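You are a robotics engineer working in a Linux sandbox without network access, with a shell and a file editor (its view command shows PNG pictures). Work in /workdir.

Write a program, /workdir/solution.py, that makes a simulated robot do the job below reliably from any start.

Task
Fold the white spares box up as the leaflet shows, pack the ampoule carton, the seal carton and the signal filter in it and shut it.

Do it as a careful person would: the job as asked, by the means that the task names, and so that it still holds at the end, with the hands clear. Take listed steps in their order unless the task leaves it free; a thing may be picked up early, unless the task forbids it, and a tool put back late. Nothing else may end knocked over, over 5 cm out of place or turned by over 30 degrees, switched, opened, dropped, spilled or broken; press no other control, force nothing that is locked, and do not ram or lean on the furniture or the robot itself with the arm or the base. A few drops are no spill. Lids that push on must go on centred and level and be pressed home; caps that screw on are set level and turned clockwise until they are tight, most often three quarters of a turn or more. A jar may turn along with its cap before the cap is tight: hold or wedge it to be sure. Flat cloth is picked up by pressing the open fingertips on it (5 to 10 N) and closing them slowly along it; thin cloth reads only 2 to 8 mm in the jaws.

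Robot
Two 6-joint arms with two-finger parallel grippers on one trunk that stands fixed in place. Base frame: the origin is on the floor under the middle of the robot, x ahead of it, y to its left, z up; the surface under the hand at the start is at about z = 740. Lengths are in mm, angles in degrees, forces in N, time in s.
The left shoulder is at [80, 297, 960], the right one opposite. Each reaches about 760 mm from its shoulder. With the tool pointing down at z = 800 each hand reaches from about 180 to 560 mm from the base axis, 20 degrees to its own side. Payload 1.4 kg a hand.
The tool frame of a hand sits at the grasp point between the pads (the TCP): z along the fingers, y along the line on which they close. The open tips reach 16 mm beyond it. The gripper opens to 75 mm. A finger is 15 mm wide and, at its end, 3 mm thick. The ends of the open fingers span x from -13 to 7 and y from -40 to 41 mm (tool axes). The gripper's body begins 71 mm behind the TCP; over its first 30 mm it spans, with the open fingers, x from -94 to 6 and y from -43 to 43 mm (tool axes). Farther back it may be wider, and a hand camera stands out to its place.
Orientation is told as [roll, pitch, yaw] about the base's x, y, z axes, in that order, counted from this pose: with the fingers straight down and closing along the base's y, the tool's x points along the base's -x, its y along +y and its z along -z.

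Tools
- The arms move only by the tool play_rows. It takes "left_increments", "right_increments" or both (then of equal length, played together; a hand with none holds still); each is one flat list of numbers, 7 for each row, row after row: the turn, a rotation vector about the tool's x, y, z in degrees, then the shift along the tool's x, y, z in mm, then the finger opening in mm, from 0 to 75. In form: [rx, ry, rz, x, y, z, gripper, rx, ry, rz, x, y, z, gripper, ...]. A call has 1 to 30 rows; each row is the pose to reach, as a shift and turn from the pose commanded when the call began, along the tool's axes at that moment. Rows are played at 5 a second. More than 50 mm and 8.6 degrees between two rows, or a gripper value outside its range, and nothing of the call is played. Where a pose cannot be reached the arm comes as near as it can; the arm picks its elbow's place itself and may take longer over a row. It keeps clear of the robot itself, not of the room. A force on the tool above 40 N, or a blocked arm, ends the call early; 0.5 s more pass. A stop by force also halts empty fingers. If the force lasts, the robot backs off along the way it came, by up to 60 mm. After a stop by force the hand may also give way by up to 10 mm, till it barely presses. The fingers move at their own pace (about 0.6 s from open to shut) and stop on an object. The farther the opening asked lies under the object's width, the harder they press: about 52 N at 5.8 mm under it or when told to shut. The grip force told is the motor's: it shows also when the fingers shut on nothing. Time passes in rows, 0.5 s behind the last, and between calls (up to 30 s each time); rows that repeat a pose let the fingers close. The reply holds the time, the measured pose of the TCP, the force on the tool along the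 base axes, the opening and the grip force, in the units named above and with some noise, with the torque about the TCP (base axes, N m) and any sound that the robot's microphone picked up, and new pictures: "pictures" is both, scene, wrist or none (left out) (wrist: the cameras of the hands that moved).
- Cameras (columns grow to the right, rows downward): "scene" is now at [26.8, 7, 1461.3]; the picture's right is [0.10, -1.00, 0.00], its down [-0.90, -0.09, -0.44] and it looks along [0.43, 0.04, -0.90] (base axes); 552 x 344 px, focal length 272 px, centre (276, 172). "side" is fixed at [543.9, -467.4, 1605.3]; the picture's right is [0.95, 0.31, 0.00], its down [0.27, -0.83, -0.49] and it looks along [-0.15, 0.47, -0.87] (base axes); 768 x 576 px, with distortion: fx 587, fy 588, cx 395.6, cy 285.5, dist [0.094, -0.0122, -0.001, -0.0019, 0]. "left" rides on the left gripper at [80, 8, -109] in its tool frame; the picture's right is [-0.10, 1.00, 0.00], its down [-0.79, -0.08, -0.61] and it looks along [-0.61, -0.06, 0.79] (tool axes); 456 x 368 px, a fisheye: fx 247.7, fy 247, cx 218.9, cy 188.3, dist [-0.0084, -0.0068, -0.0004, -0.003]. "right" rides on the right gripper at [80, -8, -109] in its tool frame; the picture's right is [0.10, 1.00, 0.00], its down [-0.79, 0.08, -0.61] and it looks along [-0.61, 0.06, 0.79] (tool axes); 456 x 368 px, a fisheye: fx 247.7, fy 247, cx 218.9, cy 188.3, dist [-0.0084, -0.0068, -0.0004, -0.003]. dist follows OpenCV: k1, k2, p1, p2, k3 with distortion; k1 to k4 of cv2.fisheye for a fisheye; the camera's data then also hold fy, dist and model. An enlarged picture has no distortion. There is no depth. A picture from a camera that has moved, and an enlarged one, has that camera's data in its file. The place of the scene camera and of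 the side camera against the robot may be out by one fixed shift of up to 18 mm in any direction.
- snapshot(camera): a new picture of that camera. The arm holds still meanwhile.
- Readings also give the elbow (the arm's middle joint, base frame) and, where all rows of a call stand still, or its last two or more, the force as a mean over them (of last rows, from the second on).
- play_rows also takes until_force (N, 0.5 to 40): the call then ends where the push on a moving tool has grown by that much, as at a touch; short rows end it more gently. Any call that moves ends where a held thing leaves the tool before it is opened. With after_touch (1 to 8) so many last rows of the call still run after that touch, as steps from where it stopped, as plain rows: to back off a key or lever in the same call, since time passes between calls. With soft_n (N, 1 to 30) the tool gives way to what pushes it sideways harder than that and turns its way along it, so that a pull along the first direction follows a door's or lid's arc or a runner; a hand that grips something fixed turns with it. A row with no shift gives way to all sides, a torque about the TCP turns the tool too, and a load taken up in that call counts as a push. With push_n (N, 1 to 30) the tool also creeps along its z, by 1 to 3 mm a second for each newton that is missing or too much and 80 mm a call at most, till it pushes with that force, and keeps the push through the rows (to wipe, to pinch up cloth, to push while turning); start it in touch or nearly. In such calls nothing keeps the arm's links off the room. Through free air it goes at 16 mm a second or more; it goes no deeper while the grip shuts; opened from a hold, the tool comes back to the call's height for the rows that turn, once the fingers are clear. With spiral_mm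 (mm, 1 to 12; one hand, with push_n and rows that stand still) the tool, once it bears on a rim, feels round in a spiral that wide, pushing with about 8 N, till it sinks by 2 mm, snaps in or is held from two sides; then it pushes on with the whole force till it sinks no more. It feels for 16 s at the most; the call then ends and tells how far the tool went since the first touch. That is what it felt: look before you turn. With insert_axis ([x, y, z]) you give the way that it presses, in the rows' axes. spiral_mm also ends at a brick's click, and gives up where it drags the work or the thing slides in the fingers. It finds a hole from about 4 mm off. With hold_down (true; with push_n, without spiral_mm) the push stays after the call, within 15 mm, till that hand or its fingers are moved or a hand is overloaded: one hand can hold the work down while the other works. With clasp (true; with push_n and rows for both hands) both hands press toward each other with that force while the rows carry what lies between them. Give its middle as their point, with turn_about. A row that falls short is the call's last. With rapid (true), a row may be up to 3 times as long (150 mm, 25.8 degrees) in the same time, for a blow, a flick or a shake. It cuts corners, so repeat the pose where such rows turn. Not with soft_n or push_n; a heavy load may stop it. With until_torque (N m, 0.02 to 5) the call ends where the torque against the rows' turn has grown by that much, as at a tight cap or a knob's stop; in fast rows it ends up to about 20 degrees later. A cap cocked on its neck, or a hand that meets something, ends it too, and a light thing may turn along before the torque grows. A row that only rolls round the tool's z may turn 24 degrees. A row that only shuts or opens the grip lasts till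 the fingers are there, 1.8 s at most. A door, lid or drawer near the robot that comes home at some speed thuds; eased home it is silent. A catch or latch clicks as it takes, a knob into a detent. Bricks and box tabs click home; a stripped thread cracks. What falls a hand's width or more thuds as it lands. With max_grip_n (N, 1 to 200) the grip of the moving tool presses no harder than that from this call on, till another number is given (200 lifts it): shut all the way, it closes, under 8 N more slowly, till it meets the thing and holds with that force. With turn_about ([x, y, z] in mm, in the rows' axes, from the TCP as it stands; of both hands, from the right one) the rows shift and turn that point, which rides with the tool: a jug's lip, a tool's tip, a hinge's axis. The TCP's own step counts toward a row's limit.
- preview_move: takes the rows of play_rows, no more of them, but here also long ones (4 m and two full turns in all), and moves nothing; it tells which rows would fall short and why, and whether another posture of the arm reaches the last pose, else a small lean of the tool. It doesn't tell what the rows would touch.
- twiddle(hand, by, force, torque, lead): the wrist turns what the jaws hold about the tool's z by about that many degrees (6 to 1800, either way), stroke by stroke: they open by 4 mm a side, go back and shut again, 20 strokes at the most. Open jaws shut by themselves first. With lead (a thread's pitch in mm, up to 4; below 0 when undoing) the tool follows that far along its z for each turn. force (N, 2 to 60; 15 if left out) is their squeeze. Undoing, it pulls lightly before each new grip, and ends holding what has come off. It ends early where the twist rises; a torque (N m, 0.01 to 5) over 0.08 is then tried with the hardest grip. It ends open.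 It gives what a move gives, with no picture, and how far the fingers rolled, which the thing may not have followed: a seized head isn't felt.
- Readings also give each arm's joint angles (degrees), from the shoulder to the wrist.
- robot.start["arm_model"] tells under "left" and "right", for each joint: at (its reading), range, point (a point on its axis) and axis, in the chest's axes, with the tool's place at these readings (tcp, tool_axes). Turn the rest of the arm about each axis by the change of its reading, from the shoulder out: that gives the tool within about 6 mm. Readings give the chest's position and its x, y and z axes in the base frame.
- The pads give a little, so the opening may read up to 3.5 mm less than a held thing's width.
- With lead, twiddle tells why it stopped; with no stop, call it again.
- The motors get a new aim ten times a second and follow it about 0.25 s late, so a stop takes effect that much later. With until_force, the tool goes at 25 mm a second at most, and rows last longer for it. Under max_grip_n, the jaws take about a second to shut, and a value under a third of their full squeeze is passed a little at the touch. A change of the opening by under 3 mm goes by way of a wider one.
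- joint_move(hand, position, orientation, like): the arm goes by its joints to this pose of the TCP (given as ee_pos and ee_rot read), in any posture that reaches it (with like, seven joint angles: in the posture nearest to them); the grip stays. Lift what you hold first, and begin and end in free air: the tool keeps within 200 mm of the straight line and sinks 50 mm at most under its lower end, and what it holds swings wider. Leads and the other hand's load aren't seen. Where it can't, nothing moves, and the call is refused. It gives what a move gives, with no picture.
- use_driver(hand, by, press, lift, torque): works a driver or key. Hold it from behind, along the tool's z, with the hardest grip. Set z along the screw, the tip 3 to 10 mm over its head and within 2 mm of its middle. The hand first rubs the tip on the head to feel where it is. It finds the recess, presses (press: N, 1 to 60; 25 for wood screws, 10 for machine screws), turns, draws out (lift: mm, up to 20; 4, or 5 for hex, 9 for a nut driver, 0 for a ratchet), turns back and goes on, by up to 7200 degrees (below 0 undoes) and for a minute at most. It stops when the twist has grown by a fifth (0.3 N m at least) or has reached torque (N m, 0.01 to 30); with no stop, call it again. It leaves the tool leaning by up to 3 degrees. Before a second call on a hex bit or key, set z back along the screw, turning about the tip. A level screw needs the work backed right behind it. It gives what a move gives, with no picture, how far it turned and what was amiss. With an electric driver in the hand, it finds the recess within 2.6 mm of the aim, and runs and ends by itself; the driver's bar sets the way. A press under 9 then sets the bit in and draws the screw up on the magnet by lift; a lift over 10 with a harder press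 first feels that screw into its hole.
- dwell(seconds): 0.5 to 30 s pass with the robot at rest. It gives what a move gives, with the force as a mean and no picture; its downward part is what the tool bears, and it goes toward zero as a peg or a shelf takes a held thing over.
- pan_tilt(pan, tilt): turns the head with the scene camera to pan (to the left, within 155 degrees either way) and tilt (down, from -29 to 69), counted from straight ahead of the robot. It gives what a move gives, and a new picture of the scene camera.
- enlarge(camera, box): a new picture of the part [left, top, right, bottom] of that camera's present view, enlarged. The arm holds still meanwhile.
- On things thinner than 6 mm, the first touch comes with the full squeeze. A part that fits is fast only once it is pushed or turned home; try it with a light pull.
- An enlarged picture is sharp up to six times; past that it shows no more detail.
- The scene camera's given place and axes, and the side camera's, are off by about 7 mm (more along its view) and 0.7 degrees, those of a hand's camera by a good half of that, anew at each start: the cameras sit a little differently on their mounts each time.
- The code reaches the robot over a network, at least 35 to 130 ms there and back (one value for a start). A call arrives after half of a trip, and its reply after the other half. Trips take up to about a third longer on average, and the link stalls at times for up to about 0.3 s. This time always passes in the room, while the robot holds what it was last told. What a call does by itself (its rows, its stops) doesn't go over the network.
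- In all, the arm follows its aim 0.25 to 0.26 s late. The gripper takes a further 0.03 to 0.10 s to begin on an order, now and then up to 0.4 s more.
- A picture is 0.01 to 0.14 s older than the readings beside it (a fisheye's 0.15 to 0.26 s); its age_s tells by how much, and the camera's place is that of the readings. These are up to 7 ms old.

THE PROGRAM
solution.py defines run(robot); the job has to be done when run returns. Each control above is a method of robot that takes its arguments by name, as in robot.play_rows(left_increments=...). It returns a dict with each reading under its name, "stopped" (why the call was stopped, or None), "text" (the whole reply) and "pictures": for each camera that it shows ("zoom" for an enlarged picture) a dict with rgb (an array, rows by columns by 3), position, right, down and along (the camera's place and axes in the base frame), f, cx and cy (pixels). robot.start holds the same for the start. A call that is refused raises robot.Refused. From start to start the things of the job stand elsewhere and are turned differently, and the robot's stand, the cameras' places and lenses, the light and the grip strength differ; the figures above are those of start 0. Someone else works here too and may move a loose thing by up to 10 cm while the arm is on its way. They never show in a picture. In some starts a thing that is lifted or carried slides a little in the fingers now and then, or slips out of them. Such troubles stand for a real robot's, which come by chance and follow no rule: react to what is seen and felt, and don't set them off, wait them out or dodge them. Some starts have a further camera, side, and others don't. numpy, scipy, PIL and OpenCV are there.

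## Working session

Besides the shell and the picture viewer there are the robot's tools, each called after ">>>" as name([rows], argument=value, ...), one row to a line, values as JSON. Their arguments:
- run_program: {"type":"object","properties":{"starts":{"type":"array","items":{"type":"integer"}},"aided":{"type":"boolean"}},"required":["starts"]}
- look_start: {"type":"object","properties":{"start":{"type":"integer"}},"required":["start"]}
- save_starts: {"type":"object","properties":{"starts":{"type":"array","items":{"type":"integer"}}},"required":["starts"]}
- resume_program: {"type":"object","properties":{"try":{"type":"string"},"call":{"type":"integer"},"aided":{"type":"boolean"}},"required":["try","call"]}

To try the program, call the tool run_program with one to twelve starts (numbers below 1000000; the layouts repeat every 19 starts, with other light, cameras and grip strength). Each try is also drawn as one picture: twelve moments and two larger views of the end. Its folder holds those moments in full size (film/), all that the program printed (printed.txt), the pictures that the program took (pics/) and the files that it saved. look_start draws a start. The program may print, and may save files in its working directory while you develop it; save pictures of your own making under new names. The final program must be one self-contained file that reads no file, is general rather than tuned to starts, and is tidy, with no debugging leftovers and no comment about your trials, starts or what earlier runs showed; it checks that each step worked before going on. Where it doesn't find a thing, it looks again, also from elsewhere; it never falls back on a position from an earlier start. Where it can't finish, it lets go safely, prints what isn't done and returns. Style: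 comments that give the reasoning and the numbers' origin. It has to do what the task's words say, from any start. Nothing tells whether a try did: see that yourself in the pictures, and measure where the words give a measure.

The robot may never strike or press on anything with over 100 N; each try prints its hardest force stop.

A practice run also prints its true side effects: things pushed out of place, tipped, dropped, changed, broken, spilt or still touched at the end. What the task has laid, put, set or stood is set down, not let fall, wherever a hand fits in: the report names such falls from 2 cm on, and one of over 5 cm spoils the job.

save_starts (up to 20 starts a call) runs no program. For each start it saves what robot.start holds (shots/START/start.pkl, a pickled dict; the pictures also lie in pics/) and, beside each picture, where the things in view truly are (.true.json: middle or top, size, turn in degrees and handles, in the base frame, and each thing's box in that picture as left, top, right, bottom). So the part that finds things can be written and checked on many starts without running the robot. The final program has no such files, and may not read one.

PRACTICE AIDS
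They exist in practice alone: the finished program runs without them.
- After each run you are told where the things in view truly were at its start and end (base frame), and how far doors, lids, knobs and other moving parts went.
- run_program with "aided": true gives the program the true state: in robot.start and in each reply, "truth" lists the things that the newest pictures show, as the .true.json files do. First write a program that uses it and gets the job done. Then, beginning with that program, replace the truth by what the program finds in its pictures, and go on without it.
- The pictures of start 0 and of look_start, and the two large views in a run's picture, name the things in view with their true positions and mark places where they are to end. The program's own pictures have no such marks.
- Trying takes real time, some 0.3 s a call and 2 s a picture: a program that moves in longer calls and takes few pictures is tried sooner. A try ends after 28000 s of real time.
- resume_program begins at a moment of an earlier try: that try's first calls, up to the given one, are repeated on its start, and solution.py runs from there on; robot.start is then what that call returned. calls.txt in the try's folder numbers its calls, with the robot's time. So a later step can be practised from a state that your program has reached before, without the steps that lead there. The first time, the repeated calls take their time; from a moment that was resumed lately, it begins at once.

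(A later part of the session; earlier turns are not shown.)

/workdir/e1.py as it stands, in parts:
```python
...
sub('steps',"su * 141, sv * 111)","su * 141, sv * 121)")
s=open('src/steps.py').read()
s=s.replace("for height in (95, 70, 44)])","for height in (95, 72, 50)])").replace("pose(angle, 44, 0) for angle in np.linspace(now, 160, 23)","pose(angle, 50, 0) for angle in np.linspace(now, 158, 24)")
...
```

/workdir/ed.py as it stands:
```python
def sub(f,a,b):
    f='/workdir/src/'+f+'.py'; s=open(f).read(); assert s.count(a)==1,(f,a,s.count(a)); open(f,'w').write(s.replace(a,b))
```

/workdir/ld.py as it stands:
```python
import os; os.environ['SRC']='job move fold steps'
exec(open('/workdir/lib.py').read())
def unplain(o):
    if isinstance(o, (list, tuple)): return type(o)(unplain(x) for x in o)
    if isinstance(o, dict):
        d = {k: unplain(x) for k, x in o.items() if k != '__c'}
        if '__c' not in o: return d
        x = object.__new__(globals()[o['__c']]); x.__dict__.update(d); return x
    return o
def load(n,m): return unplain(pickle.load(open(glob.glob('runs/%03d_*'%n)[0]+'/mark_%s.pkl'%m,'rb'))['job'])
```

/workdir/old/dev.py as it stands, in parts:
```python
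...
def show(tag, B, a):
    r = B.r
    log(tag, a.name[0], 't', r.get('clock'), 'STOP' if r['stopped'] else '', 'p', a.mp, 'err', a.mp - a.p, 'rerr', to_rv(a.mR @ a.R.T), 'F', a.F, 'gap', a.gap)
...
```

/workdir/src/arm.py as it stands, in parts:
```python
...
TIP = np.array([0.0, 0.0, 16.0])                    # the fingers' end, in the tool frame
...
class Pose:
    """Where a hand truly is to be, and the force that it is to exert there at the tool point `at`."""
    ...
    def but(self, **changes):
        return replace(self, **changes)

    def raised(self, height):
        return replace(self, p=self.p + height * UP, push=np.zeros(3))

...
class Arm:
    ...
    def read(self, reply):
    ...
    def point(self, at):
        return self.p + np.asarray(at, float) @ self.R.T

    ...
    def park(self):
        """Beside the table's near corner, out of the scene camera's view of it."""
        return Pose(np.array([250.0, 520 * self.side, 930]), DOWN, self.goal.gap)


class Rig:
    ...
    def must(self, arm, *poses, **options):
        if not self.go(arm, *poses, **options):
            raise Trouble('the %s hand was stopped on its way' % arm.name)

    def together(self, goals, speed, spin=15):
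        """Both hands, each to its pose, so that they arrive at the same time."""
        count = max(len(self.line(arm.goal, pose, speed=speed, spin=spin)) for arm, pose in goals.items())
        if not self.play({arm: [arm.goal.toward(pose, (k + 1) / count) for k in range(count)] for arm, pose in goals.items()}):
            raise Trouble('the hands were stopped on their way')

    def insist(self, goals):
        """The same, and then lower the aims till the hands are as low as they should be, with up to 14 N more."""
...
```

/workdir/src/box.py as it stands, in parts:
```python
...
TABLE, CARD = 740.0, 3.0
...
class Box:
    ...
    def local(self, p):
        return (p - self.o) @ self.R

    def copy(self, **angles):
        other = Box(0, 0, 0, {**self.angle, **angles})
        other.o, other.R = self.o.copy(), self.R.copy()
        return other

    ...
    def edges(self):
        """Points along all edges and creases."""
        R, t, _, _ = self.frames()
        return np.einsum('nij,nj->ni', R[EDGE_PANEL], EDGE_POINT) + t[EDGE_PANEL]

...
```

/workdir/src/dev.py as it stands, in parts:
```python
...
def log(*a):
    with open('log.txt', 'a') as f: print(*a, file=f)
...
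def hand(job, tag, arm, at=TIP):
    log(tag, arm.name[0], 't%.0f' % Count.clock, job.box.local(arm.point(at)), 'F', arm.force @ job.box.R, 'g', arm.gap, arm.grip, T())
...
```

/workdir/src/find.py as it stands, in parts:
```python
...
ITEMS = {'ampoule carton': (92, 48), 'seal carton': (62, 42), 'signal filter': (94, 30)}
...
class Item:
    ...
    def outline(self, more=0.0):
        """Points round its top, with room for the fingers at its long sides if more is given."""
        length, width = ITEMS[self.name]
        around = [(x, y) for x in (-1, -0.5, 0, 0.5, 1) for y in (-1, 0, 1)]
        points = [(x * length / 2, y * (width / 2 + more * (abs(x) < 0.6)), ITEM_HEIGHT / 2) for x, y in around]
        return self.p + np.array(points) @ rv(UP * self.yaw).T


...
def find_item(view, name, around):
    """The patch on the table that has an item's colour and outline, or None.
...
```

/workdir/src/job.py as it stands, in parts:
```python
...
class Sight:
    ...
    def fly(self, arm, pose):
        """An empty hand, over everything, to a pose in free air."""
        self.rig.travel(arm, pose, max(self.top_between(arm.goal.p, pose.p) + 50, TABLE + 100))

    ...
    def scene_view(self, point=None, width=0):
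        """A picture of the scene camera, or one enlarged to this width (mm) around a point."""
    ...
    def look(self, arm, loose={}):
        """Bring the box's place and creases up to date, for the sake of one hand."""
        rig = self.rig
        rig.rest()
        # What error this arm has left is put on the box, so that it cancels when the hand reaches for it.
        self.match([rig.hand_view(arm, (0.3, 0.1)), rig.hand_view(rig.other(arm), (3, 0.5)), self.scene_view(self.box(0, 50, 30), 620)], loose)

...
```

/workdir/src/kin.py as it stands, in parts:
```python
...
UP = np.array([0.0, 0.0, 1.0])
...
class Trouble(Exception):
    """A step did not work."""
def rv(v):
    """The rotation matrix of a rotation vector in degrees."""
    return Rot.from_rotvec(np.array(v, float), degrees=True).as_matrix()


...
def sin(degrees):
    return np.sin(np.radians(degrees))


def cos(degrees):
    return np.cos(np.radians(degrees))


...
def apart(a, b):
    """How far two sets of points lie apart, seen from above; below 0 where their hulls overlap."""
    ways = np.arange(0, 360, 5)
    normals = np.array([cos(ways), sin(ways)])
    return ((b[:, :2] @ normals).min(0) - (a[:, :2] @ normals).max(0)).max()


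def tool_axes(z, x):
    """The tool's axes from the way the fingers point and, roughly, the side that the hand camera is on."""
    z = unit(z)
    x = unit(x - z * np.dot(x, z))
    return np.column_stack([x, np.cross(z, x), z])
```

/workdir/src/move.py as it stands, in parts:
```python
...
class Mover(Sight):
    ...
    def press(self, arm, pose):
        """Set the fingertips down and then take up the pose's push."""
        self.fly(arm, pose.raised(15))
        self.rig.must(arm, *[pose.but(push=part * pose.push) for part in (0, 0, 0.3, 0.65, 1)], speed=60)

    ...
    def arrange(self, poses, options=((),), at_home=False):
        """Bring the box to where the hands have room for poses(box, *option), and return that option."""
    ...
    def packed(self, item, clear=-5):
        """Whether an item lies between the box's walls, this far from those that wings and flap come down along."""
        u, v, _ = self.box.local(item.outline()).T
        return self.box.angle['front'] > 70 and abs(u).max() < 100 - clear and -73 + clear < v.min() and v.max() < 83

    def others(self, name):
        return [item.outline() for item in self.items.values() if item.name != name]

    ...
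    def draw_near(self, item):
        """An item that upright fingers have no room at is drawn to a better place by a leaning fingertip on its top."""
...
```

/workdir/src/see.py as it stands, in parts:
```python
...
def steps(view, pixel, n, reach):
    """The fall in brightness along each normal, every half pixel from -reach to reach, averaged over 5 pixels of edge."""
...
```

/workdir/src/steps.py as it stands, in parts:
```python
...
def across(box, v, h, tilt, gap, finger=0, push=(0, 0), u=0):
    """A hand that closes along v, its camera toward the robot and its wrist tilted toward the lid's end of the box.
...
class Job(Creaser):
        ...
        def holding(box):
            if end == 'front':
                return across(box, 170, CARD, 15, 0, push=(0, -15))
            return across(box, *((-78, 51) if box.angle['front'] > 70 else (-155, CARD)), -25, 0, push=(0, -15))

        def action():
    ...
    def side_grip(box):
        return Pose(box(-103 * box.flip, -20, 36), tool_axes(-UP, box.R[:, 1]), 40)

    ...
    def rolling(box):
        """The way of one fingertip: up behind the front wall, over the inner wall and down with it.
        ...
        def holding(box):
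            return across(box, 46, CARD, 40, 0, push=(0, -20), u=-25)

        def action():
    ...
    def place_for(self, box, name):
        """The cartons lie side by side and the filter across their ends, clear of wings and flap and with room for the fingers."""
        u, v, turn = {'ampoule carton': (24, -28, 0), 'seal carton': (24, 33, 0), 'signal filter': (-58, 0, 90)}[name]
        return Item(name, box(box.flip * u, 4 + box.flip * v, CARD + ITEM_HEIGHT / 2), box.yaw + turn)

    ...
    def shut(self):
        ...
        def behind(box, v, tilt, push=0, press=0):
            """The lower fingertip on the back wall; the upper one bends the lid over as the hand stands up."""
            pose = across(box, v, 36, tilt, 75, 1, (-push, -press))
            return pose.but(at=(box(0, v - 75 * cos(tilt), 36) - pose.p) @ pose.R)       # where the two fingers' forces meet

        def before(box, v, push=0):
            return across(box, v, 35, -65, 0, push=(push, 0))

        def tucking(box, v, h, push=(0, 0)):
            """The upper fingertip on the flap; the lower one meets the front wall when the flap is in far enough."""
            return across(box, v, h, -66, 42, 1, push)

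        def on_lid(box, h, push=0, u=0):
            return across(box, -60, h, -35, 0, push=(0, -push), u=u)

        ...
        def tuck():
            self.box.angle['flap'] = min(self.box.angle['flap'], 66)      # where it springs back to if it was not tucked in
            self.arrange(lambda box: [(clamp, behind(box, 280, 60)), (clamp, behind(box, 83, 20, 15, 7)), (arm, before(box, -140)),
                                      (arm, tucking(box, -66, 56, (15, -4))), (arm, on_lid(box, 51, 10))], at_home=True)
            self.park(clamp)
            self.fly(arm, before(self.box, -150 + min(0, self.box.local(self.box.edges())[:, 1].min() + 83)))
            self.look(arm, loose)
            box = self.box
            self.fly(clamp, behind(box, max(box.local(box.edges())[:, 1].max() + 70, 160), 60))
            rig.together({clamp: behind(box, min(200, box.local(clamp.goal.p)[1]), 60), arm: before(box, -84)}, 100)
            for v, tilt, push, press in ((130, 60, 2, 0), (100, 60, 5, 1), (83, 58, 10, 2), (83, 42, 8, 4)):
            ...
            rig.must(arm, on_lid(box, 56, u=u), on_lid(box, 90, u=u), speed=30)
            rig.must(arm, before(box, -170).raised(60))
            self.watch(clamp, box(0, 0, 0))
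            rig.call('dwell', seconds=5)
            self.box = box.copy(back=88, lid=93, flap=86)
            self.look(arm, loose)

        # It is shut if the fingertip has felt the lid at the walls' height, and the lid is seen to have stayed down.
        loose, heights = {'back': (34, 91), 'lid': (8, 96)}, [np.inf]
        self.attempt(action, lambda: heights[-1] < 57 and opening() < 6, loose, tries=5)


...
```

```bash
cd /workdir && cp -r src old/src_058 && cat > /tmp/p.py <<'E'
from ed import sub
# --- tuck
sub('steps','''        def tucking(box, v, h, push=(0, 0)):
            """The upper fingertip on the flap; the lower one meets the front wall when the flap is in far enough."""
            return across(box, v, h, -66, 42, 1, push)
''','''        def tucking(box, v, h, push=0):
            """The upper fingertip on the flap. At -66 the lower one meets the front wall and takes a share of the push."""
            pose = across(box, v, h, -69, 48, 1, (push, 0))
            return pose.but(at=pose.at * [1, 0.3 if v == -66 else 1, 1])
''')
sub('steps','(arm, tucking(box, -66, 56, (15, -4)))','(arm, tucking(box, -66, 56, 15))')
sub('steps','(83, 42, 8, 4)):','(83, 44, 8, 4)):')
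sub('steps','rig.insist({clamp: behind(box, 83, 32, 2, 5), arm: before(box, -83, 2)})','rig.insist({clamp: behind(box, 83, 36, 2, 4), arm: before(box, -83, 2)})')
sub('steps','self.box = box.copy(back=90, lid=68)','self.box = box.copy(back=90, lid=66)')
sub('steps','tucking(box, v - 33, h + 5), speed=80)','tucking(box, v - 35, h + 5), speed=80)')
sub('steps','''            # The finger swings the flap in on an arc of 31 mm. Then lid and finger go down together, till the flap's end is
            # 10 mm inside the front wall: the clamp's tilts of 28 and 22 degrees leave the lid 17 and 11 degrees open.
            for push, *finger in ((2, v - 27, h - 16, (2, -4)), (7, v - 16, h - 25, (7, -3))):
                rig.together({clamp: behind(box, 83, 32, push, 6), arm: tucking(box, *finger)}, 30)
            for tilt, height in ((32, 80), (28, 68), (22, 57)):
                rig.insist({clamp: behind(box, 83, tilt, 15, 7), arm: tucking(box, -66, height, (15, -2))})
                hand(self, 'tuck', arm, [0, box.flip * 21, 16]); log('   clamp', box.local(clamp.point(clamp.goal.at)), clamp.force @ box.R, clamp.trim, arm.trim)  # DEV
            rig.together({clamp: behind(box, 83, 20, 3, 6), arm: tucking(box, -70, 58, (3, 0))}, 30)
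''','''            # The finger swings the flap in nearly level, or it would drag the lid down before the flap's end is over the wall.
            for push, *finger in ((1, v - 29, h - 15), (5, v - 18, h - 19), (13, -66, min(h - 22, 86))):
                rig.together({clamp: behind(box, 83, 36, push, 4), arm: tucking(box, *finger, push)}, 30)
                hand(self, 'swing', arm, [0, box.flip * 24, 16])  # DEV
            # Then lid and finger go down together, till the flap's end is 10 mm inside: the lid is open by the clamp's tilt less 11 degrees.
            for tilt, height in ((29, 70), (22, 57)):
                rig.insist({clamp: behind(box, 83, tilt, 15, 7), arm: tucking(box, -66, height, 15)})
                hand(self, 'tuck', arm, [0, box.flip * 24, 16]); log('   clamp', box.local(clamp.point(clamp.goal.at)), clamp.force @ box.R, clamp.trim, arm.trim)  # DEV
            # The hands' lower fingertips span the box, 166 mm, unless the flap is caught on the wall and keeps one off.
            span = (clamp.point([0, box.flip * 37.5, 16]) - arm.point([0, -box.flip * 24, 16])) @ box.R[:, 1]
            log('span', span)  # DEV
            if span > 200:
                raise Trouble('the flap caught on the front wall')
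            rig.together({clamp: behind(box, 83, 20, 3, 6), arm: tucking(box, -70, 58, 3)}, 30)
''')
sub('steps','''            self.look(arm, loose)

        # It is shut''','''            self.look(arm, loose)
            # The rim of the open box has much the same edges as the shut lid, but then the things in it show.
            view = self.scene_view(self.box(0, 0, 20), 300)
            if any(find_item(view, name, self.around) for name in ITEMS):
                self.box = self.box.copy(back=55, lid=55)
                self.look(arm, loose | {'lid': (8, 75)})

        # It is shut''')
# --- calibration
sub('job','if due > 80 and shown > 0.85 * due:','if due > 80 and shown > 0.7 * due:      # where the blank juts out over the pale floor, its edges do not show')
# --- front wall
sub('steps',"if box.angle['front'] > 25:     # it has","if box.angle['inner'] > 25:     # it has")
sub('steps','''            self.arrange(lambda box: [(helper, self.side_grip(box)), (helper, holding(box)), (arm, across(box, -215, 10, -35, 0, u=-20))]
                         + [(arm, pose) for pose in self.rolling(box)[-6::5]], at_home=True)
            self.park(helper)
            self.fly(arm, across(self.box, -215, 40, -35, 0, u=-20))
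            self.look(arm, loose)
            if self.box.angle['front'] <= 25:       # the other hand lifts the box by a side, so that a fingertip gets under the wall
                box, grip = self.box, self.side_grip(self.box)
                rig.must(arm, across(box, -215, 10, -35, 0, u=-20))
                self.fly(helper, grip.raised(50))
                rig.must(helper, grip, grip.but(gap=0))
                rig.must(helper, grip.but(gap=0).raised(40))
                hand(self, 'lifted', helper)  # DEV
                rig.must(arm, across(box, -160, 8, -35, 0, u=-20))
                rig.must(helper, grip.but(gap=0).raised(3), grip.raised(3), grip.raised(70))
            self.press(helper, holding(self.box))
            self.look(arm, loose or {'front': (0, 20)})
            *path, down, last = self.rolling(self.box)
            loose.update(front=(30, 100))
''','''            self.arrange(lambda box: [(helper, self.side_grip(box, tip, 40)) for tip in (0, 16)] + [(helper, holding(box)), (arm, wedge(box, -205, 10))]
                         + [(arm, pose) for pose in self.rolling(box)[-6::5]], at_home=True)
            self.park(helper)
            self.fly(arm, wedge(self.box, -205, 40))
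            self.look(arm, loose)
            if self.box.angle['inner'] <= 25:       # the other hand tips the box up by a side, so that a fingertip gets under the wall
                grip = partial(self.side_grip, self.box)
                rig.must(arm, wedge(self.box, -205, 10))
                self.fly(helper, grip(0, 40).raised(50))
                rig.must(helper, grip(0, 40), grip(0, 0))
                rig.must(helper, grip(16, 0), grip(16, 0))
                hand(self, 'lifted', helper)  # DEV
                rig.must(arm, *[wedge(self.box, -160, 8)] * 2)
                hand(self, 'under', arm)  # DEV
                rig.must(helper, grip(3, 0), grip(3, 40), grip(0, 40).raised(70))
                hand(self, 'off', arm)  # DEV
            self.press(helper, holding(self.box))
            self.look(arm, loose or {'front': (0, 30)})
            if self.box.angle['front'] < 3.5:
                raise Trouble('the fingertip did not get under the front wall')
            *path, down, last = self.rolling(self.box)
            loose.update(front=(0, 100), top=(0, 30, 30), inner=(0, 60, 60))
''')
sub('steps','''        def holding(box):
            return across(box, 46, CARD, 40, 0, push=(0, -20), u=-25)
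''','''        def holding(box):
            return across(box, 46, CARD, 40, 0, push=(0, -20), u=-25)

        def wedge(box, v, h):
            """Off a steeper finger the wall would slide, and take the box along."""
            return across(box, v, h, -50, 0, u=-20)
''')
sub('steps','''    def side_grip(box):
        return Pose(box(-103 * box.flip, -20, 36), tool_axes(-UP, box.R[:, 1]), 40)
''','''    def side_grip(box, tip, gap):
        """The hand on the near side, with the box tipped up by this angle about the far side's foot."""
        turn, foot = rv(tip * box.flip * box.R[:, 1]), box(101.5 * box.flip, 0, 0)
        return Pose(foot + turn @ (box(-103 * box.flip, -20, 36) - foot), turn @ tool_axes(-UP, box.R[:, 1]), gap)
''')
sub('see','''    # One crease after the other, but back wall and lid together: the wall alone shows too few edges.
    groups = [[name] for name in loose if name != 'lid' or 'back' not in loose]
    groups = [['back', 'lid'] if names == ['back'] else names for names in groups]
    for k, names in enumerate(groups):
        angles = [dict(zip(names, values)) for values in product(*[np.arange(loose[name][0], loose[name][1] + 1, 3.0) for name in names])]
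''','''    # One crease after the other, but a wall together with what hangs on it: the wall alone shows too few edges.
    walls = [names for names in (['back', 'lid'], ['front', 'top', 'inner']) if set(names) <= set(loose)]
    groups = walls + [[name] for name in loose if name not in sum(walls, [])]
    spans = {name: np.arange(low, high + 1.0, *step or [3]) for name, (low, high, *step) in loose.items()}
    for k, names in enumerate(groups):
        angles = [dict(zip(names, values)) for values in product(*[spans[name] for name in names])]
''')
sub('see',"`loose` tells the range of each crease whose angle is not known.","`loose` tells the range of each crease whose angle is not known, and the step if it is not 3 degrees.")
# --- packing
sub('steps','''        """An item's own place, or the nearest free ones if something has got there."""
        own, taken = self.place_for(self.box, name), self.others(name)
''','''        """An item's own place and the free ones near it, if need be at the cost of the places of those still to come."""
        own, taken = self.place_for(self.box, name), self.others(name)
        kept = [self.place_for(self.box, item.name).outline(8) for item in self.items.values() if item.name != name and not self.packed(item)]
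''')
sub('steps','''all(apart(place.outline(12), thing) > 1 for thing in taken)]
        if not places:
            raise Trouble('there is no room left for the %s' % name)
''','''all(apart(place.outline(7), thing) > 0 for thing in taken)]
        if not places:
            raise Trouble('there is no room left for the %s' % name)
        places = [place for place in places if all(apart(place.outline(), thing) > 0 for thing in kept)] or places
''')
sub('steps',"arms = {name: self.rig.arms[int(name != 'signal filter')] for name in ITEMS}","arms = {name: self.rig.arms[int(self.items[name].p[1] < self.box.o[1])] for name in ITEMS}")
sub('move','''            if room < 0:
                return self.draw_near(item)''','''            if room < -6:
                return self.draw_near(item)''')
E
python3 /tmp/p.py && ./mk 58/20:shut 58/27:shut 58/33:shut 58/23:roll_front LAST=roll_front,shut QUIET=1
```

```text
try runs/058_start20 call 809
try runs/058_start27 call 746
try runs/058_start33 call 640
try runs/058_start23 call 328
```

>>> resume_program(try="runs/058_start20", call=809, aided=true)

```text
start 20: the program ran to its end; ended at 1743 s after 133 calls; force stops 4, the hardest at 40 N; side effects: none; picture: runs/059_start20/film.png
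truly, at the start (base frame, mm): white spares box middle [321.0, 76.0, 741.0], turned -28.0 degrees; ampoule carton middle [341.0, -279.0, 750.0], turned 35.0 degrees; white spares box inside top [322.0, 78.0, 743.0], turned -28.0 degrees; seal carton middle [494.0, -210.0, 750.0], turned 174.0 degrees; signal filter middle [476.0, 439.0, 750.0], turned -31.0 degrees; white spares box back wall middle [371.0, 169.0, 741.0], turned to -0.0 degrees (shut 90.0, open 0.0); white spares box lid middle [419.0, 258.0, 741.0], turned to 0.0 degrees (shut 90.0, open 0.0); white spares box right front ear middle [381.0, -78.0, 741.0], turned to -0.0 degrees (shut 90.0, open 0.0); white spares box inner wall middle [246.0, -65.0, 741.0], turned to 0.0 degrees (shut 90.0, open 0.0); white spares box wall top middle [259.0, -41.0, 741.0], turned to -0.0 degrees (shut 90.0, open 0.0); white spares box front wall middle [272.0, -17.0, 741.0], turned to -0.0 degrees (shut 90.0, open 0.0); white spares box left back ear middle [261.0, 228.0, 741.0], turned to 0.0 degrees (shut 90.0, open 0.0); white spares box left lid wing middle [319.0, 315.0, 741.0], turned to 0.0 degrees (shut 90.0, open 0.0); white spares box right back ear middle [482.0, 110.0, 741.0], turned to 0.0 degrees (shut 90.0, open 0.0); white spares box right lid wing middle [522.0, 206.0, 741.0], turned to 0.0 degrees (shut 90.0, open 0.0); white spares box lid flap middle [464.0, 343.0, 741.0], turned to 0.0 degrees (shut 90.0, open 0.0)
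truly, at the end (base frame, mm): white spares box middle [375.0, -84.0, 741.0], turned -4.0 degrees; ampoule carton middle [395.0, -109.0, 753.0], turned -3.0 degrees; white spares box inside top [375.0, -82.0, 743.0], turned -4.0 degrees; seal carton middle [401.0, -48.0, 753.0], turned 175.0 degrees; signal filter middle [321.0, -71.0, 753.0], turned -95.0 degrees
truly, parts that move: white spares box back wall turns from 90 (shut) to 0 (open) degrees: -0 at the start, -1.2 to 91.3 on the way, 53.3 at the end; white spares box lid turns from 90 (shut) to 0 (open) degrees: 0 at the start, -0.3 to 91.9 on the way, 56.8 at the end; white spares box right front ear turns from 90 (shut) to 0 (open) degrees: -0 at the start, -16.3 to 157.7 on the way, 89.6 at the end; white spares box inner wall turns from 90 (shut) to 0 (open) degrees: 0 at the start, 0 to 108.6 on the way, 98.5 at the end; white spares box wall top turns from 90 (shut) to 0 (open) degrees: -0 at the start, -0.3 to 97.4 on the way, 80.5 at the end; white spares box front wall turns from 90 (shut) to 0 (open) degrees: -0 at the start, -3.5 to 90.7 on the way, 89.5 at the end; white spares box left back ear turns from 90 (shut) to 0 (open) degrees: 0 at the start, -25.7 to 157.7 on the way, 88.5 at the end; white spares box left lid wing turns from 90 (shut) to 0 (open) degrees: 0 at the start, 0 to 168 on the way, 93.3 at the end
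FAILED shut Trouble('it did not come out right')
```

>>> resume_program(try="runs/058_start23", call=328, aided=true)

```text
start 23: the program ran to its end; ended at 656 s after 46 calls; force stops 0; side effects: none; picture: runs/060_start23/film.png
truly, at the start (base frame, mm): white spares box middle [382.0, -148.0, 741.0], turned -15.0 degrees; ampoule carton middle [566.0, -363.0, 750.0], turned 128.0 degrees; white spares box inside top [383.0, -146.0, 743.0], turned -15.0 degrees; seal carton middle [407.0, -439.0, 750.0], turned 127.0 degrees; signal filter middle [346.0, 401.0, 750.0], turned -88.0 degrees; white spares box left back ear middle [289.0, -13.0, 741.0], turned to 0.0 degrees (shut 90.0, open 0.0); white spares box left lid wing middle [326.0, 85.0, 741.0], turned to 0.0 degrees (shut 90.0, open 0.0); white spares box left side middle [261.0, -114.0, 741.0], turned to 0.0 degrees (shut 90.0, open 0.0); white spares box back wall middle [410.0, -46.0, 741.0], turned to -0.0 degrees (shut 90.0, open 0.0); white spares box lid middle [437.0, 51.0, 741.0], turned to 0.0 degrees (shut 90.0, open 0.0); white spares box left front ear middle [233.0, -218.0, 741.0], turned to -0.0 degrees (shut 90.0, open 0.0); white spares box lid flap middle [462.0, 144.0, 741.0], turned to 0.0 degrees (shut 90.0, open 0.0); white spares box front wall middle [354.0, -250.0, 741.0], turned to -0.0 degrees (shut 90.0, open 0.0); white spares box right back ear middle [531.0, -80.0, 741.0], turned to 0.0 degrees (shut 90.0, open 0.0); white spares box right lid wing middle [549.0, 24.0, 741.0], turned to 0.0 degrees (shut 90.0, open 0.0); white spares box wall top middle [347.0, -276.0, 741.0], turned to -0.0 degrees (shut 90.0, open 0.0)
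truly, at the end (base frame, mm): white spares box middle [351.0, -71.0, 741.0], turned 1.0 degrees; ampoule carton middle [481.0, -401.0, 750.0], turned 128.0 degrees; white spares box inside top [351.0, -69.0, 743.0], turned 1.0 degrees; seal carton middle [407.0, -439.0, 750.0], turned 127.0 degrees; signal filter middle [346.0, 401.0, 750.0], turned -88.0 degrees
truly, parts that move: white spares box left back ear turns from 90 (shut) to 0 (open) degrees: 0 at the start, -28.2 to 157.9 on the way, 90.9 at the end; white spares box left lid wing turns from 90 (shut) to 0 (open) degrees: 0 at the start, 0 to 0.4 on the way, 0.4 at the end; white spares box left side turns from 90 (shut) to 0 (open) degrees: 0 at the start, 0 to 148.2 on the way, 89.9 at the end; white spares box back wall turns from 90 (shut) to 0 (open) degrees: -0 at the start, -0.9 to 2.2 on the way, 0.1 at the end; white spares box lid turns from 90 (shut) to 0 (open) degrees: 0 at the start, -0.3 to 1.7 on the way, -0.1 at the end; white spares box left front ear turns from 90 (shut) to 0 (open) degrees: -0 at the start, -27.8 to 157.3 on the way, 89.6 at the end; white spares box lid flap turns from 90 (shut) to 0 (open) degrees: 0 at the start, 0 to 0.1 on the way, 0.1 at the end; white spares box front wall turns from 90 (shut) to 0 (open) degrees: -0 at the start, -6.7 to 90.6 on the way, 89.5 at the end
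```

```bash
cd /workdir; cat > lv <<'E'
#!/bin/bash
# usage: lv RUN/START [FROM] [N]  compact log view
d=$(ls -d /workdir/runs/$(printf %03d ${1%/*})_start${1#*/})
sed -n "/${2:-.}/,\$p" $d/log.txt | sed -E -e 's/ (s[-+]|fe[-+]|top|iw|w[-+])=[-0-9]+\??//g' -e 's/ +/ /g' | cut -c1-${W:-175} | head -${3:-40}
E
chmod +x lv; ./lv 59/20 . 48; echo; ./lv 60/23 . 9
```

```text
 resync left [-0.1 0.6 0.4]
 resync right [0.1 0.8 0.2]
 look1 31/226 40/67 616/667 [370.7 -83.1 -0.1] y-1.3 fw=91 bw=41 lid=23 fl=57 be-=91 be+=87 TRUE be-=92 be+=87 fw=90 bw=44 lid=19 | 373 -85 741 y-2 t0
clamped l t1403 [ 2.8 20.8 36.1] F [1.3 0.2 2.4] g 74.9 0.5 be-=100 be+=100 fw=90 bw=91 lid=64 fl=58 | 374 -84 741 y-3 t0
 look2 84/174 67/92 241/274 [371.6 -82.8 0. ] y-2.6 fw=90 bw=90 lid=65 fl=57 be-=91 be+=87 TRUE be-=99 be+=99 fw=90 bw=91 lid=64 fl=58 | 374 -84 741 y-3 t0
swing r t1411 [ 1.6 -84.3 98.5] F [ 1. -3.2 0.4] g 48.0 0.2 be-=96 be+=96 fw=90 bw=91 lid=67 fl=58 | 374 -84 741 y-3 t0
swing r t1412 [ -1.1 -70.7 95.5] F [ 1. -3.2 -1.6] g 48.0 0.1 be-=94 be+=94 fw=90 bw=91 lid=66 fl=69 | 374 -85 741 y-3 t0
swing r t1413 [ -1.1 -62.8 96.8] F [ -0.6 -12.6 2.3] g 48.0 0.0 be-=94 be+=94 fw=91 bw=91 lid=65 fl=96 | 373 -86 741 y-3 t0
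tuck r t1417 [ 5.2 -64.1 99.1] F [ -4. -15.2 13.6] g 46.8 0.1 be-=110 be+=110 fw=91 bw=91 lid=70 fl=58 | 376 -82 741 y-4 t0
 clamp [ 0.1 18. 36.3] [-0.6 15. 8.2] [ 0. 0. -0.8] [ 0.1 1.9 -30. ]
tuck r t1422 [ 8.3 -63.1 99.3] F [ -3.5 -13.4 15.1] g 46.7 0.1 be-=111 be+=111 fw=91 bw=91 lid=78 fl=43 | 377 -78 741 y-3 t0
 clamp [-0.2 19.1 35.1] [-1.7 15.8 4.5] [0. 0. 4.8] [ 0.1 1.9 -30. ]
span 156.90788501534587
off r t1425 [ -1.1 -59.9 108. ] F [-0.2 -0.2 -1.5] g 0.0 29.9 be-=96 be+=96 fw=90 bw=91 lid=80 fl=45 | 375 -84 741 y-4 t0
pressed r t1431 [ 0.1 -58.7 53.5] F [-0.7 -3.8 12.9] g 0.0 30.0 be-=90 be+=89 fw=90 bw=87 lid=92 fl=-6 | 375 -84 741 y-4 t0
 look3 30/116 101/175 238/372 [374.5 -81.5 -0. ] y-3.0 fw=91 bw=92 lid=73? fl=86 be-=91 be+=87 TRUE fw=90 lid=57 fl=8 | 375 -84 741 y-4 t0
 look4 42/206 98/174 240/377 [374.4 -83.8 0. ] y-3.0 fw=92 bw=92 lid=75? fl=87 be-=91 be+=87 TRUE fw=90 lid=57 fl=8 | 375 -84 741 y-4 t0
pressed r t1492 [ -1.9 -65.2 46.7] F [-1.5 0.8 2.7] g 0.0 29.7 be-=89 be+=89 fw=90 lid=57 | 375 -84 741 y-4 t0
 look5 51/202 103/179 234/373 [374.4 -79.9 0.5] y-3.0 fw=91 bw=93 lid=75? fl=86 be-=91 be+=87 TRUE fw=90 lid=57 fl=8 | 375 -84 741 y-4 t0
 look6 26/113 101/176 235/314 [374.4 -82.9 -0. ] y-3.0 fw=92 bw=90 lid=74? fl=87 be-=91 be+=86 TRUE fw=90 lid=57 fl=8 | 375 -84 741 y-4 t0
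pressed r t1547 [ -2.7 -65.6 45.7] F [-2.7 -0.6 2.6] g 0.0 29.9 be-=89 be+=89 fw=90 bw=53 lid=57 | 375 -84 741 y-4 t0
 look7 32/159 101/206 223/341 [374.4 -82.2 -0. ] y-3.0 fw=92 bw=92 lid=96? fl=86 be-=91 be+=86 TRUE fw=90 lid=57 fl=8 | 375 -84 741 y-4 t0
 look8 38/198 99/172 229/307 [374.4 -84.3 0. ] y-3.0 fw=93 bw=91 lid=76 fl=86 be-=91 be+=86 TRUE fw=90 lid=57 fl=8 | 375 -84 741 y-4 t0
pressed r t1604 [ -2.7 -65.6 46.8] F [ 0.5 -0.8 2.6] g 0.0 30.1 be-=89 be+=89 fw=90 lid=57 | 375 -84 741 y-4 t0
 look9 23/161 104/165 230/303 [374.4 -82.7 -0. ] y-3.0 fw=92 bw=87 lid=73 fl=86 be-=91 be+=86 TRUE fw=90 lid=57 fl=8 | 375 -84 741 y-4 t0
 look10 41/197 103/178 231/306 [374.2 -83.1 -0. ] y-3.0 fw=92 bw=91 lid=75 fl=87 be-=91 be+=86 TRUE fw=90 lid=57 fl=8 | 375 -84 741 y-4 t0
pressed r t1663 [ 0.7 -65. 46.3] F [2.8 0.1 3.2] g 0.0 29.6 be-=88 be+=89 fw=90 bw=53 lid=57 | 375 -84 741 y-4 t0
 look11 32/161 99/206 224/345 [373.9 -84.7 0. ] y-3.0 fw=93 bw=92 lid=95? fl=86 be-=91 be+=86 TRUE fw=90 lid=57 fl=8 | 375 -84 741 y-4 t0
 look12 31/120 104/178 234/310 [374.3 -82.9 -0. ] y-3.0 fw=93 bw=90 lid=75 fl=87 be-=91 be+=86 TRUE fw=90 lid=57 fl=8 | 375 -84 741 y-4 t0
Traceback (most recent call last):
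 File "solution.py", line 2119, in run
 getattr(job, f)()
 ~~~~~~~~~~~~~~~^^
 File "solution.py", line 2023, in shut
 self.attempt(action, lambda: heights[-1] < 57 and opening() < 6, loose, tries=5)
 ~~~~~~~~~~~~^^^^^^^^^^^^^^^^^^^^^^^^^^^^^^^^^^^^^^^^^^^^^^^^^^^^^^^^^^^^^^^^^^^^
 File "solution.py", line 1215, in attempt
 raise Trouble(reason)
<run_path>.Trouble: it did not come out right

END t1730 fw=90 | 375 -84 741 y-4 t0

 look1 210/263 115/125 552/599 [369.4 -75.8 0.2] y0.1 be-=91 be+=89 TRUE be-=91 be+=88 | 347 -79 742 y0 t0
lifted l t590 [-87.2 -22.2 76.9] F [ 0.5 -2.4 -0.5] g 2.3 51.3 be-=91 be+=88 | 353 -80 773 y0 t13
under r t591 [ -19.3 -162.3 9. ] F [ 0.9 -1.1 -2.3] g 0.0 39.0 be-=91 be+=88 | 352 -77 773 y0 t14
off r t593 [ -19.5 -162. 9.2] F [ 1. -1.1 -1.1] g 0.0 39.8 be-=91 be+=88 fw=2 bw=2 | 351 -74 749 y1 t4
 look2 168/239 140/181 400/439 [372.5 -65.7 -0.3] y0.9 fw=12 be-=91 be+=89 TRUE be-=91 be+=88 fw=9 | 351 -71 741 y1 t0
roll r t605 [-20.2 -74.4 90. ] F [ 1.9 -2.3 -0.2] g 74.9 0.0 be-=91 be+=88 fw=90 | 351 -71 741 y1 t0
roll r t606 [-21.5 -47.3 65.5] F [-0.6 -1.5 4.7] g 59.8 0.5 be-=91 be+=88 fw=91 | 351 -71 741 y1 t0
roll r t607 [-22. -45.8 45.1] F [-2.2 -1.7 6.9] g 45.3 0.6 be-=91 be+=88 fw=90 | 351 -71 741 y1 t0
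rolled r t608 [-21.6 -48.7 37.2] F [-1.4 -0.6 7.6] g 38.5 0.2 be-=91 be+=88 fw=89 | 351 -71 741 y1 t0
```

```bash
cd /workdir && cat > /tmp/p.py <<'E'
from ed import sub
sub('steps','''            """The upper fingertip on the flap. At -66 the lower one meets the front wall and takes a share of the push."""
            pose = across(box, v, h, -69, 48, 1, (push, 0))
            return pose.but(at=pose.at * [1, 0.3 if v == -66 else 1, 1])
''','''            """The upper fingertip on the flap; the lower one keeps to 20 mm above the table."""
            return across(box, v, h, -69, min((h - 20) / sin(69), 75), 1, (push, 0))

        def tucked(box, h, push=15):
            """The same with the flap upright: the lower fingertip has met the front wall, which takes a third of the push."""
            pose = tucking(box, -83 + (h - 20) * cos(69) / sin(69), h, push)
            return pose.but(at=pose.at * [1, 0.33, 1])
''')
sub('steps','(arm, tucking(box, -66, 56, 15))','(arm, tucked(box, 58))')
s=open('src/steps.py').read()
a=s.index("            for push, *finger in ((1, v - 29"); b=s.index("            hand(self, 'off', arm)  # DEV\n\n        def action():\n            clamped")
s=s[:a]+'''            for push, *finger in ((1, v - 29, h - 15), (5, v - 18, h - 20)):
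                rig.together({clamp: behind(box, 83, 36, push, 4), arm: tucking(box, *finger, push)}, 30)
                hand(self, 'swing', arm, arm.goal.at)  # DEV
            # Then lid and finger go down together, till the flap's end is 10 mm inside: the lid is open by the clamp's tilt less 11 degrees.
            for tilt, height in ((36, 86), (29, 72), (22, 58)):
                rig.insist({clamp: behind(box, 83, tilt, 15, 6), arm: tucked(box, height)})
                hand(self, 'tuck', arm, [0, box.flip * arm.gap / 2, 16]); log('   clamp', box.local(clamp.point(clamp.goal.at)), clamp.force @ box.R, clamp.trim, arm.trim)  # DEV
            rig.together({clamp: behind(box, 83, 21, 3, 6), arm: tucked(box, 58, 3)}, 30)
            arm.trim = np.zeros(3)
            rig.must(arm, tucking(box, -100, 58), tucking(box, -140, 58))
            # If the flap has caught on the wall, pressing the lid would straighten it for good.
            self.box = box.copy(lid=82, flap=92)
            self.look(arm, {'lid': (64, 94), 'flap': (26, 116)})
            if self.box.angle['flap'] < 72:
                raise Trouble('the flap did not go in')
            rig.must(arm, tucking(box, -125, 120), on_lid(box, 110))
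'''+s[b:]
open('src/steps.py','w').write(s)
sub('steps',"            self.box.angle['flap'] = min(self.box.angle['flap'], 66)      # where it springs back to if it was not tucked in\n","")
sub('steps',"loose, heights = {'back': (34, 91), 'lid': (8, 96)}, [np.inf]","loose, heights = {'back': (34, 91), 'lid': (8, 96), 'flap': (2, 92)}, [np.inf]")
sub('steps',"self.box = self.box.copy(back=55, lid=55)","self.box = self.box.copy(back=55, lid=55, flap=60)")
E
python3 /tmp/p.py && ./mk 58/20:shut LAST=shut QUIET=1
```

```text
try runs/058_start20 call 809
```

>>> resume_program(try="runs/058_start20", call=809, aided=true)

```text
start 20: the program ran to its end; ended at 1498 s after 64 calls; force stops 0; side effects: none; picture: runs/061_start20/film.png
truly, at the start (base frame, mm): white spares box middle [321.0, 76.0, 741.0], turned -28.0 degrees; ampoule carton middle [341.0, -279.0, 750.0], turned 35.0 degrees; white spares box inside top [322.0, 78.0, 743.0], turned -28.0 degrees; seal carton middle [494.0, -210.0, 750.0], turned 174.0 degrees; signal filter middle [476.0, 439.0, 750.0], turned -31.0 degrees; white spares box back wall middle [371.0, 169.0, 741.0], turned to -0.0 degrees (shut 90.0, open 0.0); white spares box lid middle [419.0, 258.0, 741.0], turned to 0.0 degrees (shut 90.0, open 0.0); white spares box right front ear middle [381.0, -78.0, 741.0], turned to -0.0 degrees (shut 90.0, open 0.0); white spares box inner wall middle [246.0, -65.0, 741.0], turned to 0.0 degrees (shut 90.0, open 0.0); white spares box wall top middle [259.0, -41.0, 741.0], turned to -0.0 degrees (shut 90.0, open 0.0); white spares box front wall middle [272.0, -17.0, 741.0], turned to -0.0 degrees (shut 90.0, open 0.0); white spares box left back ear middle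 [261.0, 228.0, 741.0], turned to 0.0 degrees (shut 90.0, open 0.0); white spares box left lid wing middle [319.0, 315.0, 741.0], turned to 0.0 degrees (shut 90.0, open 0.0); white spares box right back ear middle [482.0, 110.0, 741.0], turned to 0.0 degrees (shut 90.0, open 0.0); white spares box right lid wing middle [522.0, 206.0, 741.0], turned to 0.0 degrees (shut 90.0, open 0.0); white spares box lid flap middle [464.0, 343.0, 741.0], turned to 0.0 degrees (shut 90.0, open 0.0)
truly, at the end (base frame, mm): white spares box middle [374.0, -77.0, 741.0], turned -3.0 degrees; signal filter middle [319.0, -65.0, 753.0], turned -94.0 degrees
truly, parts that move: white spares box back wall turns from 90 (shut) to 0 (open) degrees: -0 at the start, -0 to 91.1 on the way, 87.9 at the end; white spares box lid turns from 90 (shut) to 0 (open) degrees: 0 at the start, 0 to 93.4 on the way, 93.4 at the end; white spares box right front ear turns from 90 (shut) to 0 (open) degrees: -0 at the start, -0 to -0 on the way, -0 at the end; white spares box inner wall turns from 90 (shut) to 0 (open) degrees: 0 at the start, 0 to 99.3 on the way, 99 at the end; white spares box wall top turns from 90 (shut) to 0 (open) degrees: -0 at the start, -0 to 80 on the way, 80 at the end; white spares box front wall turns from 90 (shut) to 0 (open) degrees: -0 at the start, -0 to 90.5 on the way, 89.5 at the end; white spares box left back ear turns from 90 (shut) to 0 (open) degrees: 0 at the start, 0 to 104.7 on the way, 93.2 at the end; white spares box left lid wing turns from 90 (shut) to 0 (open) degrees: 0 at the start, 0 to 93.9 on the way, 93.8 at the end
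```

```bash
cd /workdir; ./lv 61/20 . 30
```

```text
 resync left [-0.1 0.6 0.4]
 resync right [0.2 0.8 0.4]
 look1 58/228 43/67 616/669 [371.6 -80.6 0.2] y-1.3 fw=91 bw=41 lid=23 fl=57 be-=91 be+=87 TRUE be-=92 be+=87 fw=90 bw=44 lid=19 | 373 -85 741 y-2 t0
clamped l t1401 [ 1.1 21.2 35.4] F [-0.6 1.2 2.1] g 74.7 0.7 be-=98 be+=98 fw=90 bw=91 lid=63 fl=58 | 374 -82 741 y-3 t0
 look2 90/173 67/93 246/273 [372.1 -80.2 -0. ] y-2.5 fw=90 bw=90 lid=65 fl=57 be-=91 be+=87 TRUE be-=98 be+=98 fw=90 bw=91 lid=64 fl=58 | 374 -82 741 y-3 t0
swing r t1409 [ -0.4 -84.3 98.6] F [-2.5 1.8 0.8] g 74.8 0.1 be-=96 be+=96 fw=90 bw=91 lid=66 fl=58 | 374 -82 741 y-3 t0
swing r t1410 [ -1.9 -71. 94.2] F [-0.8 -1.6 0.9] g 74.8 0.0 be-=95 be+=95 fw=90 bw=91 lid=66 fl=73 | 374 -82 741 y-3 t0
tuck r t1414 [ 2.6 -55.8 93.6] F [ -5.3 -13.1 11.3] g 70.2 0.0 be-=99 be+=99 fw=90 bw=91 lid=65 fl=99 | 376 -77 741 y-3 t0
 clamp [ 0.1 25.2 33.1] [ 0.7 14. 1.8] [ 0. 0. 12.4] [ -0.2 1.6 -30. ]
tuck r t1416 [ 1.8 -57.3 72.2] F [-0.7 -9.7 4.9] g 55.8 0.1 be-=99 be+=99 fw=90 bw=91 lid=72 fl=107 | 375 -74 743 y-3 t1
 clamp [-3.5 23.4 34.9] [-3.4 14.8 1.1] [ 0. 0. 12.4] [ -0.2 1.6 -30. ]
tuck r t1418 [ -0.1 -61.2 51.6] F [ 1.8 -9.2 1.1] g 40.6 0.1 be-=105 be+=105 fw=90 bw=91 lid=78 fl=105 | 375 -75 743 y-3 t1
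 clamp [-2.8 17.7 36. ] [-1.1 13.6 3.2] [0. 0. 2.4] [ -0.2 1.6 -22.9]
 look3 28/68 87/122 251/281 [372.1 -72.5 0.7] y-2.3 fw=89 bw=89 lid=84 fl=73 be-=91 be+=87 TRUE be-=94 fw=90 bw=89 lid=82 fl=94 | 374 -76 741 y-3 t0
off r t1426 [ 0.7 -68.7 107.6] F [ 1.8 -0.4 -1.4] g 0.2 43.2 be-=94 fw=90 bw=89 lid=82 fl=94 | 374 -76 741 y-3 t0
pressed r t1429 [ 1.3 -63.8 47.6] F [-0. 0.6 2.2] g 0.2 43.0 be-=94 fw=90 bw=88 lid=92 fl=87 | 374 -77 741 y-3 t0
 look4 74/171 195/243 274/311 [373.5 -78.8 -0.2] y-2.4 fw=91 bw=87 lid=96? fl=56? be-=91 be+=87 TRUE be-=93 fw=90 bw=88 lid=93 fl=86 | 374 -77 741 y-3 t0
MARK end 865 1460.7
END t1486 fw=90 fl=86 | 374 -77 741 y-3 t0
```

View /workdir/runs/061_start20/fit003.jpg

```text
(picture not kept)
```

```bash
cd /workdir; cat rv.py; cat rg.py
```

```text
# python3 rv.py RUN START:LOOK ... -> pics/a.png with the fitted model
import sys; A=sys.argv[1:]; __name__='x'; exec(open('rg.py').read())
rows=[]
for a in A[1:]:
    st,lk=map(int,a.split(':')); views,box,loose,tr=one(int(A[0]),st,lk); j=object.__new__(Sight); j.box=box
    if os.environ.get('LOOSE'): loose={x:eval(os.environ['LOOSE']) for x in loose}
    with suppress(Trouble): j.match(views,loose)
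    b=LAST['b']; print(a,loose,{k:(round(box.angle[k]),round(v),round(tr.get(k,-999))) for k,v in b.angle.items() if abs(v)>1},[support(v,b,reach=1) for v in views],np.round(b.o-box.o,1),round(b.yaw-box.yaw,1))
    ims=[draw(v,b) for v in views]; H=int(os.environ.get('H',420)); rows.append(np.hstack([cv2.resize(i,(i.shape[1]*H//i.shape[0],H),interpolation=cv2.INTER_AREA) for i in ims]))
W=max(r.shape[1] for r in rows); cv2.imwrite('pics/a.png',np.vstack([np.pad(r,((0,0),(0,W-r.shape[1]),(0,0))) for r in rows]))
# offline regression of match(): python3 rg.py RUN [START[:look,look..]] [all]
exec(open('/workdir/ld.py').read())
keep=lambda *a:None
LAST={}
def seen(b,v,e): LAST.update(b=b,v=v,e=e)
def looks(d):
    fl=[f for f in sorted(glob.glob(d+'/pics/*.png'),key=lambda f:int(os.path.basename(f).split('_')[0])) if '/000_' not in f]
    cs=[int(l.split()[0]) for l in open(d+'/calls.txt') if l.split()[-1] in ('snapshot','enlarge','pan_tilt')]
    assert len(fl)==len(cs),(len(fl),len(cs)); fs={c:[f] for c,f in zip(cs,fl)}
    with open(d+'/views.pkl','rb') as f:
        while True:
            try: k,n,vs,b,loose,tr,tb=pickle.load(f)
            except EOFError: return
            yield k,[fs[c][0] for c in cs if c<=n][-len(vs):],vs,b,loose,tr,tb
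def build(files,vs,b):
    views=[]
    for f,m in zip(files,vs):
        v=object.__new__(View); v.__dict__.update(m); v.rgb=cv2.imread(f)[...,::-1].copy(); v.hidden=cv2.imdecode(m['hidden'],0)
        blue=v.rgb[...,2].astype(np.float32); v.level=np.log(blue+0.1*np.percentile(blue,90)+1).astype(np.float32); views.append(v)
    box=object.__new__(Box); box.__dict__.update(b); return views,box.copy()
def one(run,st,look):
    for k,files,vs,b,loose,tr,tb in looks('runs/%03d_start%d'%(run,st)):
        if k==look: return (*build(files,vs,b),loose,tr)
if __name__=='__main__':
    run=int(sys.argv[1]); sel=sys.argv[2] if len(sys.argv)>2 else '*'; sel,_,only=sel.partition(':'); kind=os.environ.get('K','')
    bad=n=0
    if os.environ.get('TUNE'): TUNE[:]=eval(os.environ['TUNE'])
    HARD={'16':'21 33 72 73 74 75','19':'29 30','2':'42 43 47 54 57 58 60 62 67','28':'13 14 74','3':'43 47'} if os.environ.get('HARD') else None
    for d in sorted(glob.glob('runs/%03d_start%s'%(run,sel))):
        for k,files,vs,b,loose,tr,tb in looks(d):
            if only and str(k) not in only.split(',') or not only and not any(kind in x and x in tr for x in loose): continue
            if HARD and str(k) not in HARD.get(d[14:],'').split(): continue
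            if os.environ.get('EVERY') and (k+int(d[14:]))%int(os.environ['EVERY'].split(',')[0])!=int(os.environ['EVERY'].split(',')[1]): continue
            views,box=build(files,vs,b); j=object.__new__(Sight); j.box=box; msg=''
            if os.environ.get('LOOSE'): loose={x:eval(os.environ['LOOSE']) for x in loose}
            for s in SIDES:
                if s in loose and tr.get(s,0)>60: loose={**loose,'front ear'+s[-1]:(-48,0),'back ear'+s[-1]:(-48,0)}
            for s in loose:
                if loose[s]==(-36,120): loose[s]=(-50,120)
            try: j.match(views,loose)
            except Trouble: msg='TROUBLE'
            r=LAST['b']; n+=1; miss=max([abs(r.angle[x]-tr[x]) for x in loose if x in tr]+[0])
            if miss>6 or msg or only or HARD: bad+=1; print(d[14:],k,len(views),' '.join('%s %.0f>%.0f(%.1f) true %s'%(x,box.angle[x],r.angle[x],LAST['e'][x],round(tr[x]) if x in tr else '?') for x in loose),msg,flush=True)
    print(bad,'of',n)
```

```bash
cd /workdir && cat > /tmp/p.py <<'E'
from ed import sub
sub('steps',"""            if self.box.angle['flap'] < 72:
""","""            if self.box.local(self.box.point('flap', 0, 322.3))[1] < -92:
""")
sub('steps',"""            for push, *finger in ((1, v - 29, h - 15), (5, v - 18, h - 20)):
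                rig.together({clamp: behind(box, 83, 36, push, 4), arm: tucking(box, *finger, push)}, 30)
                hand(self, 'swing', arm, arm.goal.at)  # DEV
""","""            for pose in tucking(box, v - 29, h - 15, 1), tucking(box, v - 18, h - 20, 5), tucked(box, 86):
                rig.together({clamp: behind(box, 83, 36, np.linalg.norm(pose.push), 4), arm: pose}, 30)
                hand(self, 'swing', arm, [0, box.flip * arm.gap / 2, 16])  # DEV
""")
sub('steps',"((36, 86), (29, 72), (22, 58))","((29, 72), (22, 58))")
sub('steps',"""            for part in (path[:3], path[3:4], path[4:5]):  # DEV
                rig.must(arm, *part, speed=50); hand(self, 'push', arm); hand(self, '  holder', holder)  # DEV
            rig.must(arm, *path[5:], speed=50)  # DEV
            if 0:  # DEV
             rig.must(arm, *path, speed=50)
""","""            for pose in path:
                rig.must(arm, pose, speed=50)
""")
sub('steps',"""            for part in (path[:-3], path[-3:-1], path[-1:]):  # DEV
                rig.must(arm, *part, speed=60); hand(self, 'roll', arm, down.at / down.gap * arm.gap * [0, 1, 0] + TIP)  # DEV
            path = []  # DEV
            rig.must(arm, *path, down, down, speed=60)
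""","""            for pose in path:
                rig.must(arm, pose, speed=60)
            rig.must(arm, down, down, speed=60)
""")
E
python3 /tmp/p.py && ./mk QUIET=1
```

```text
(no output)
```

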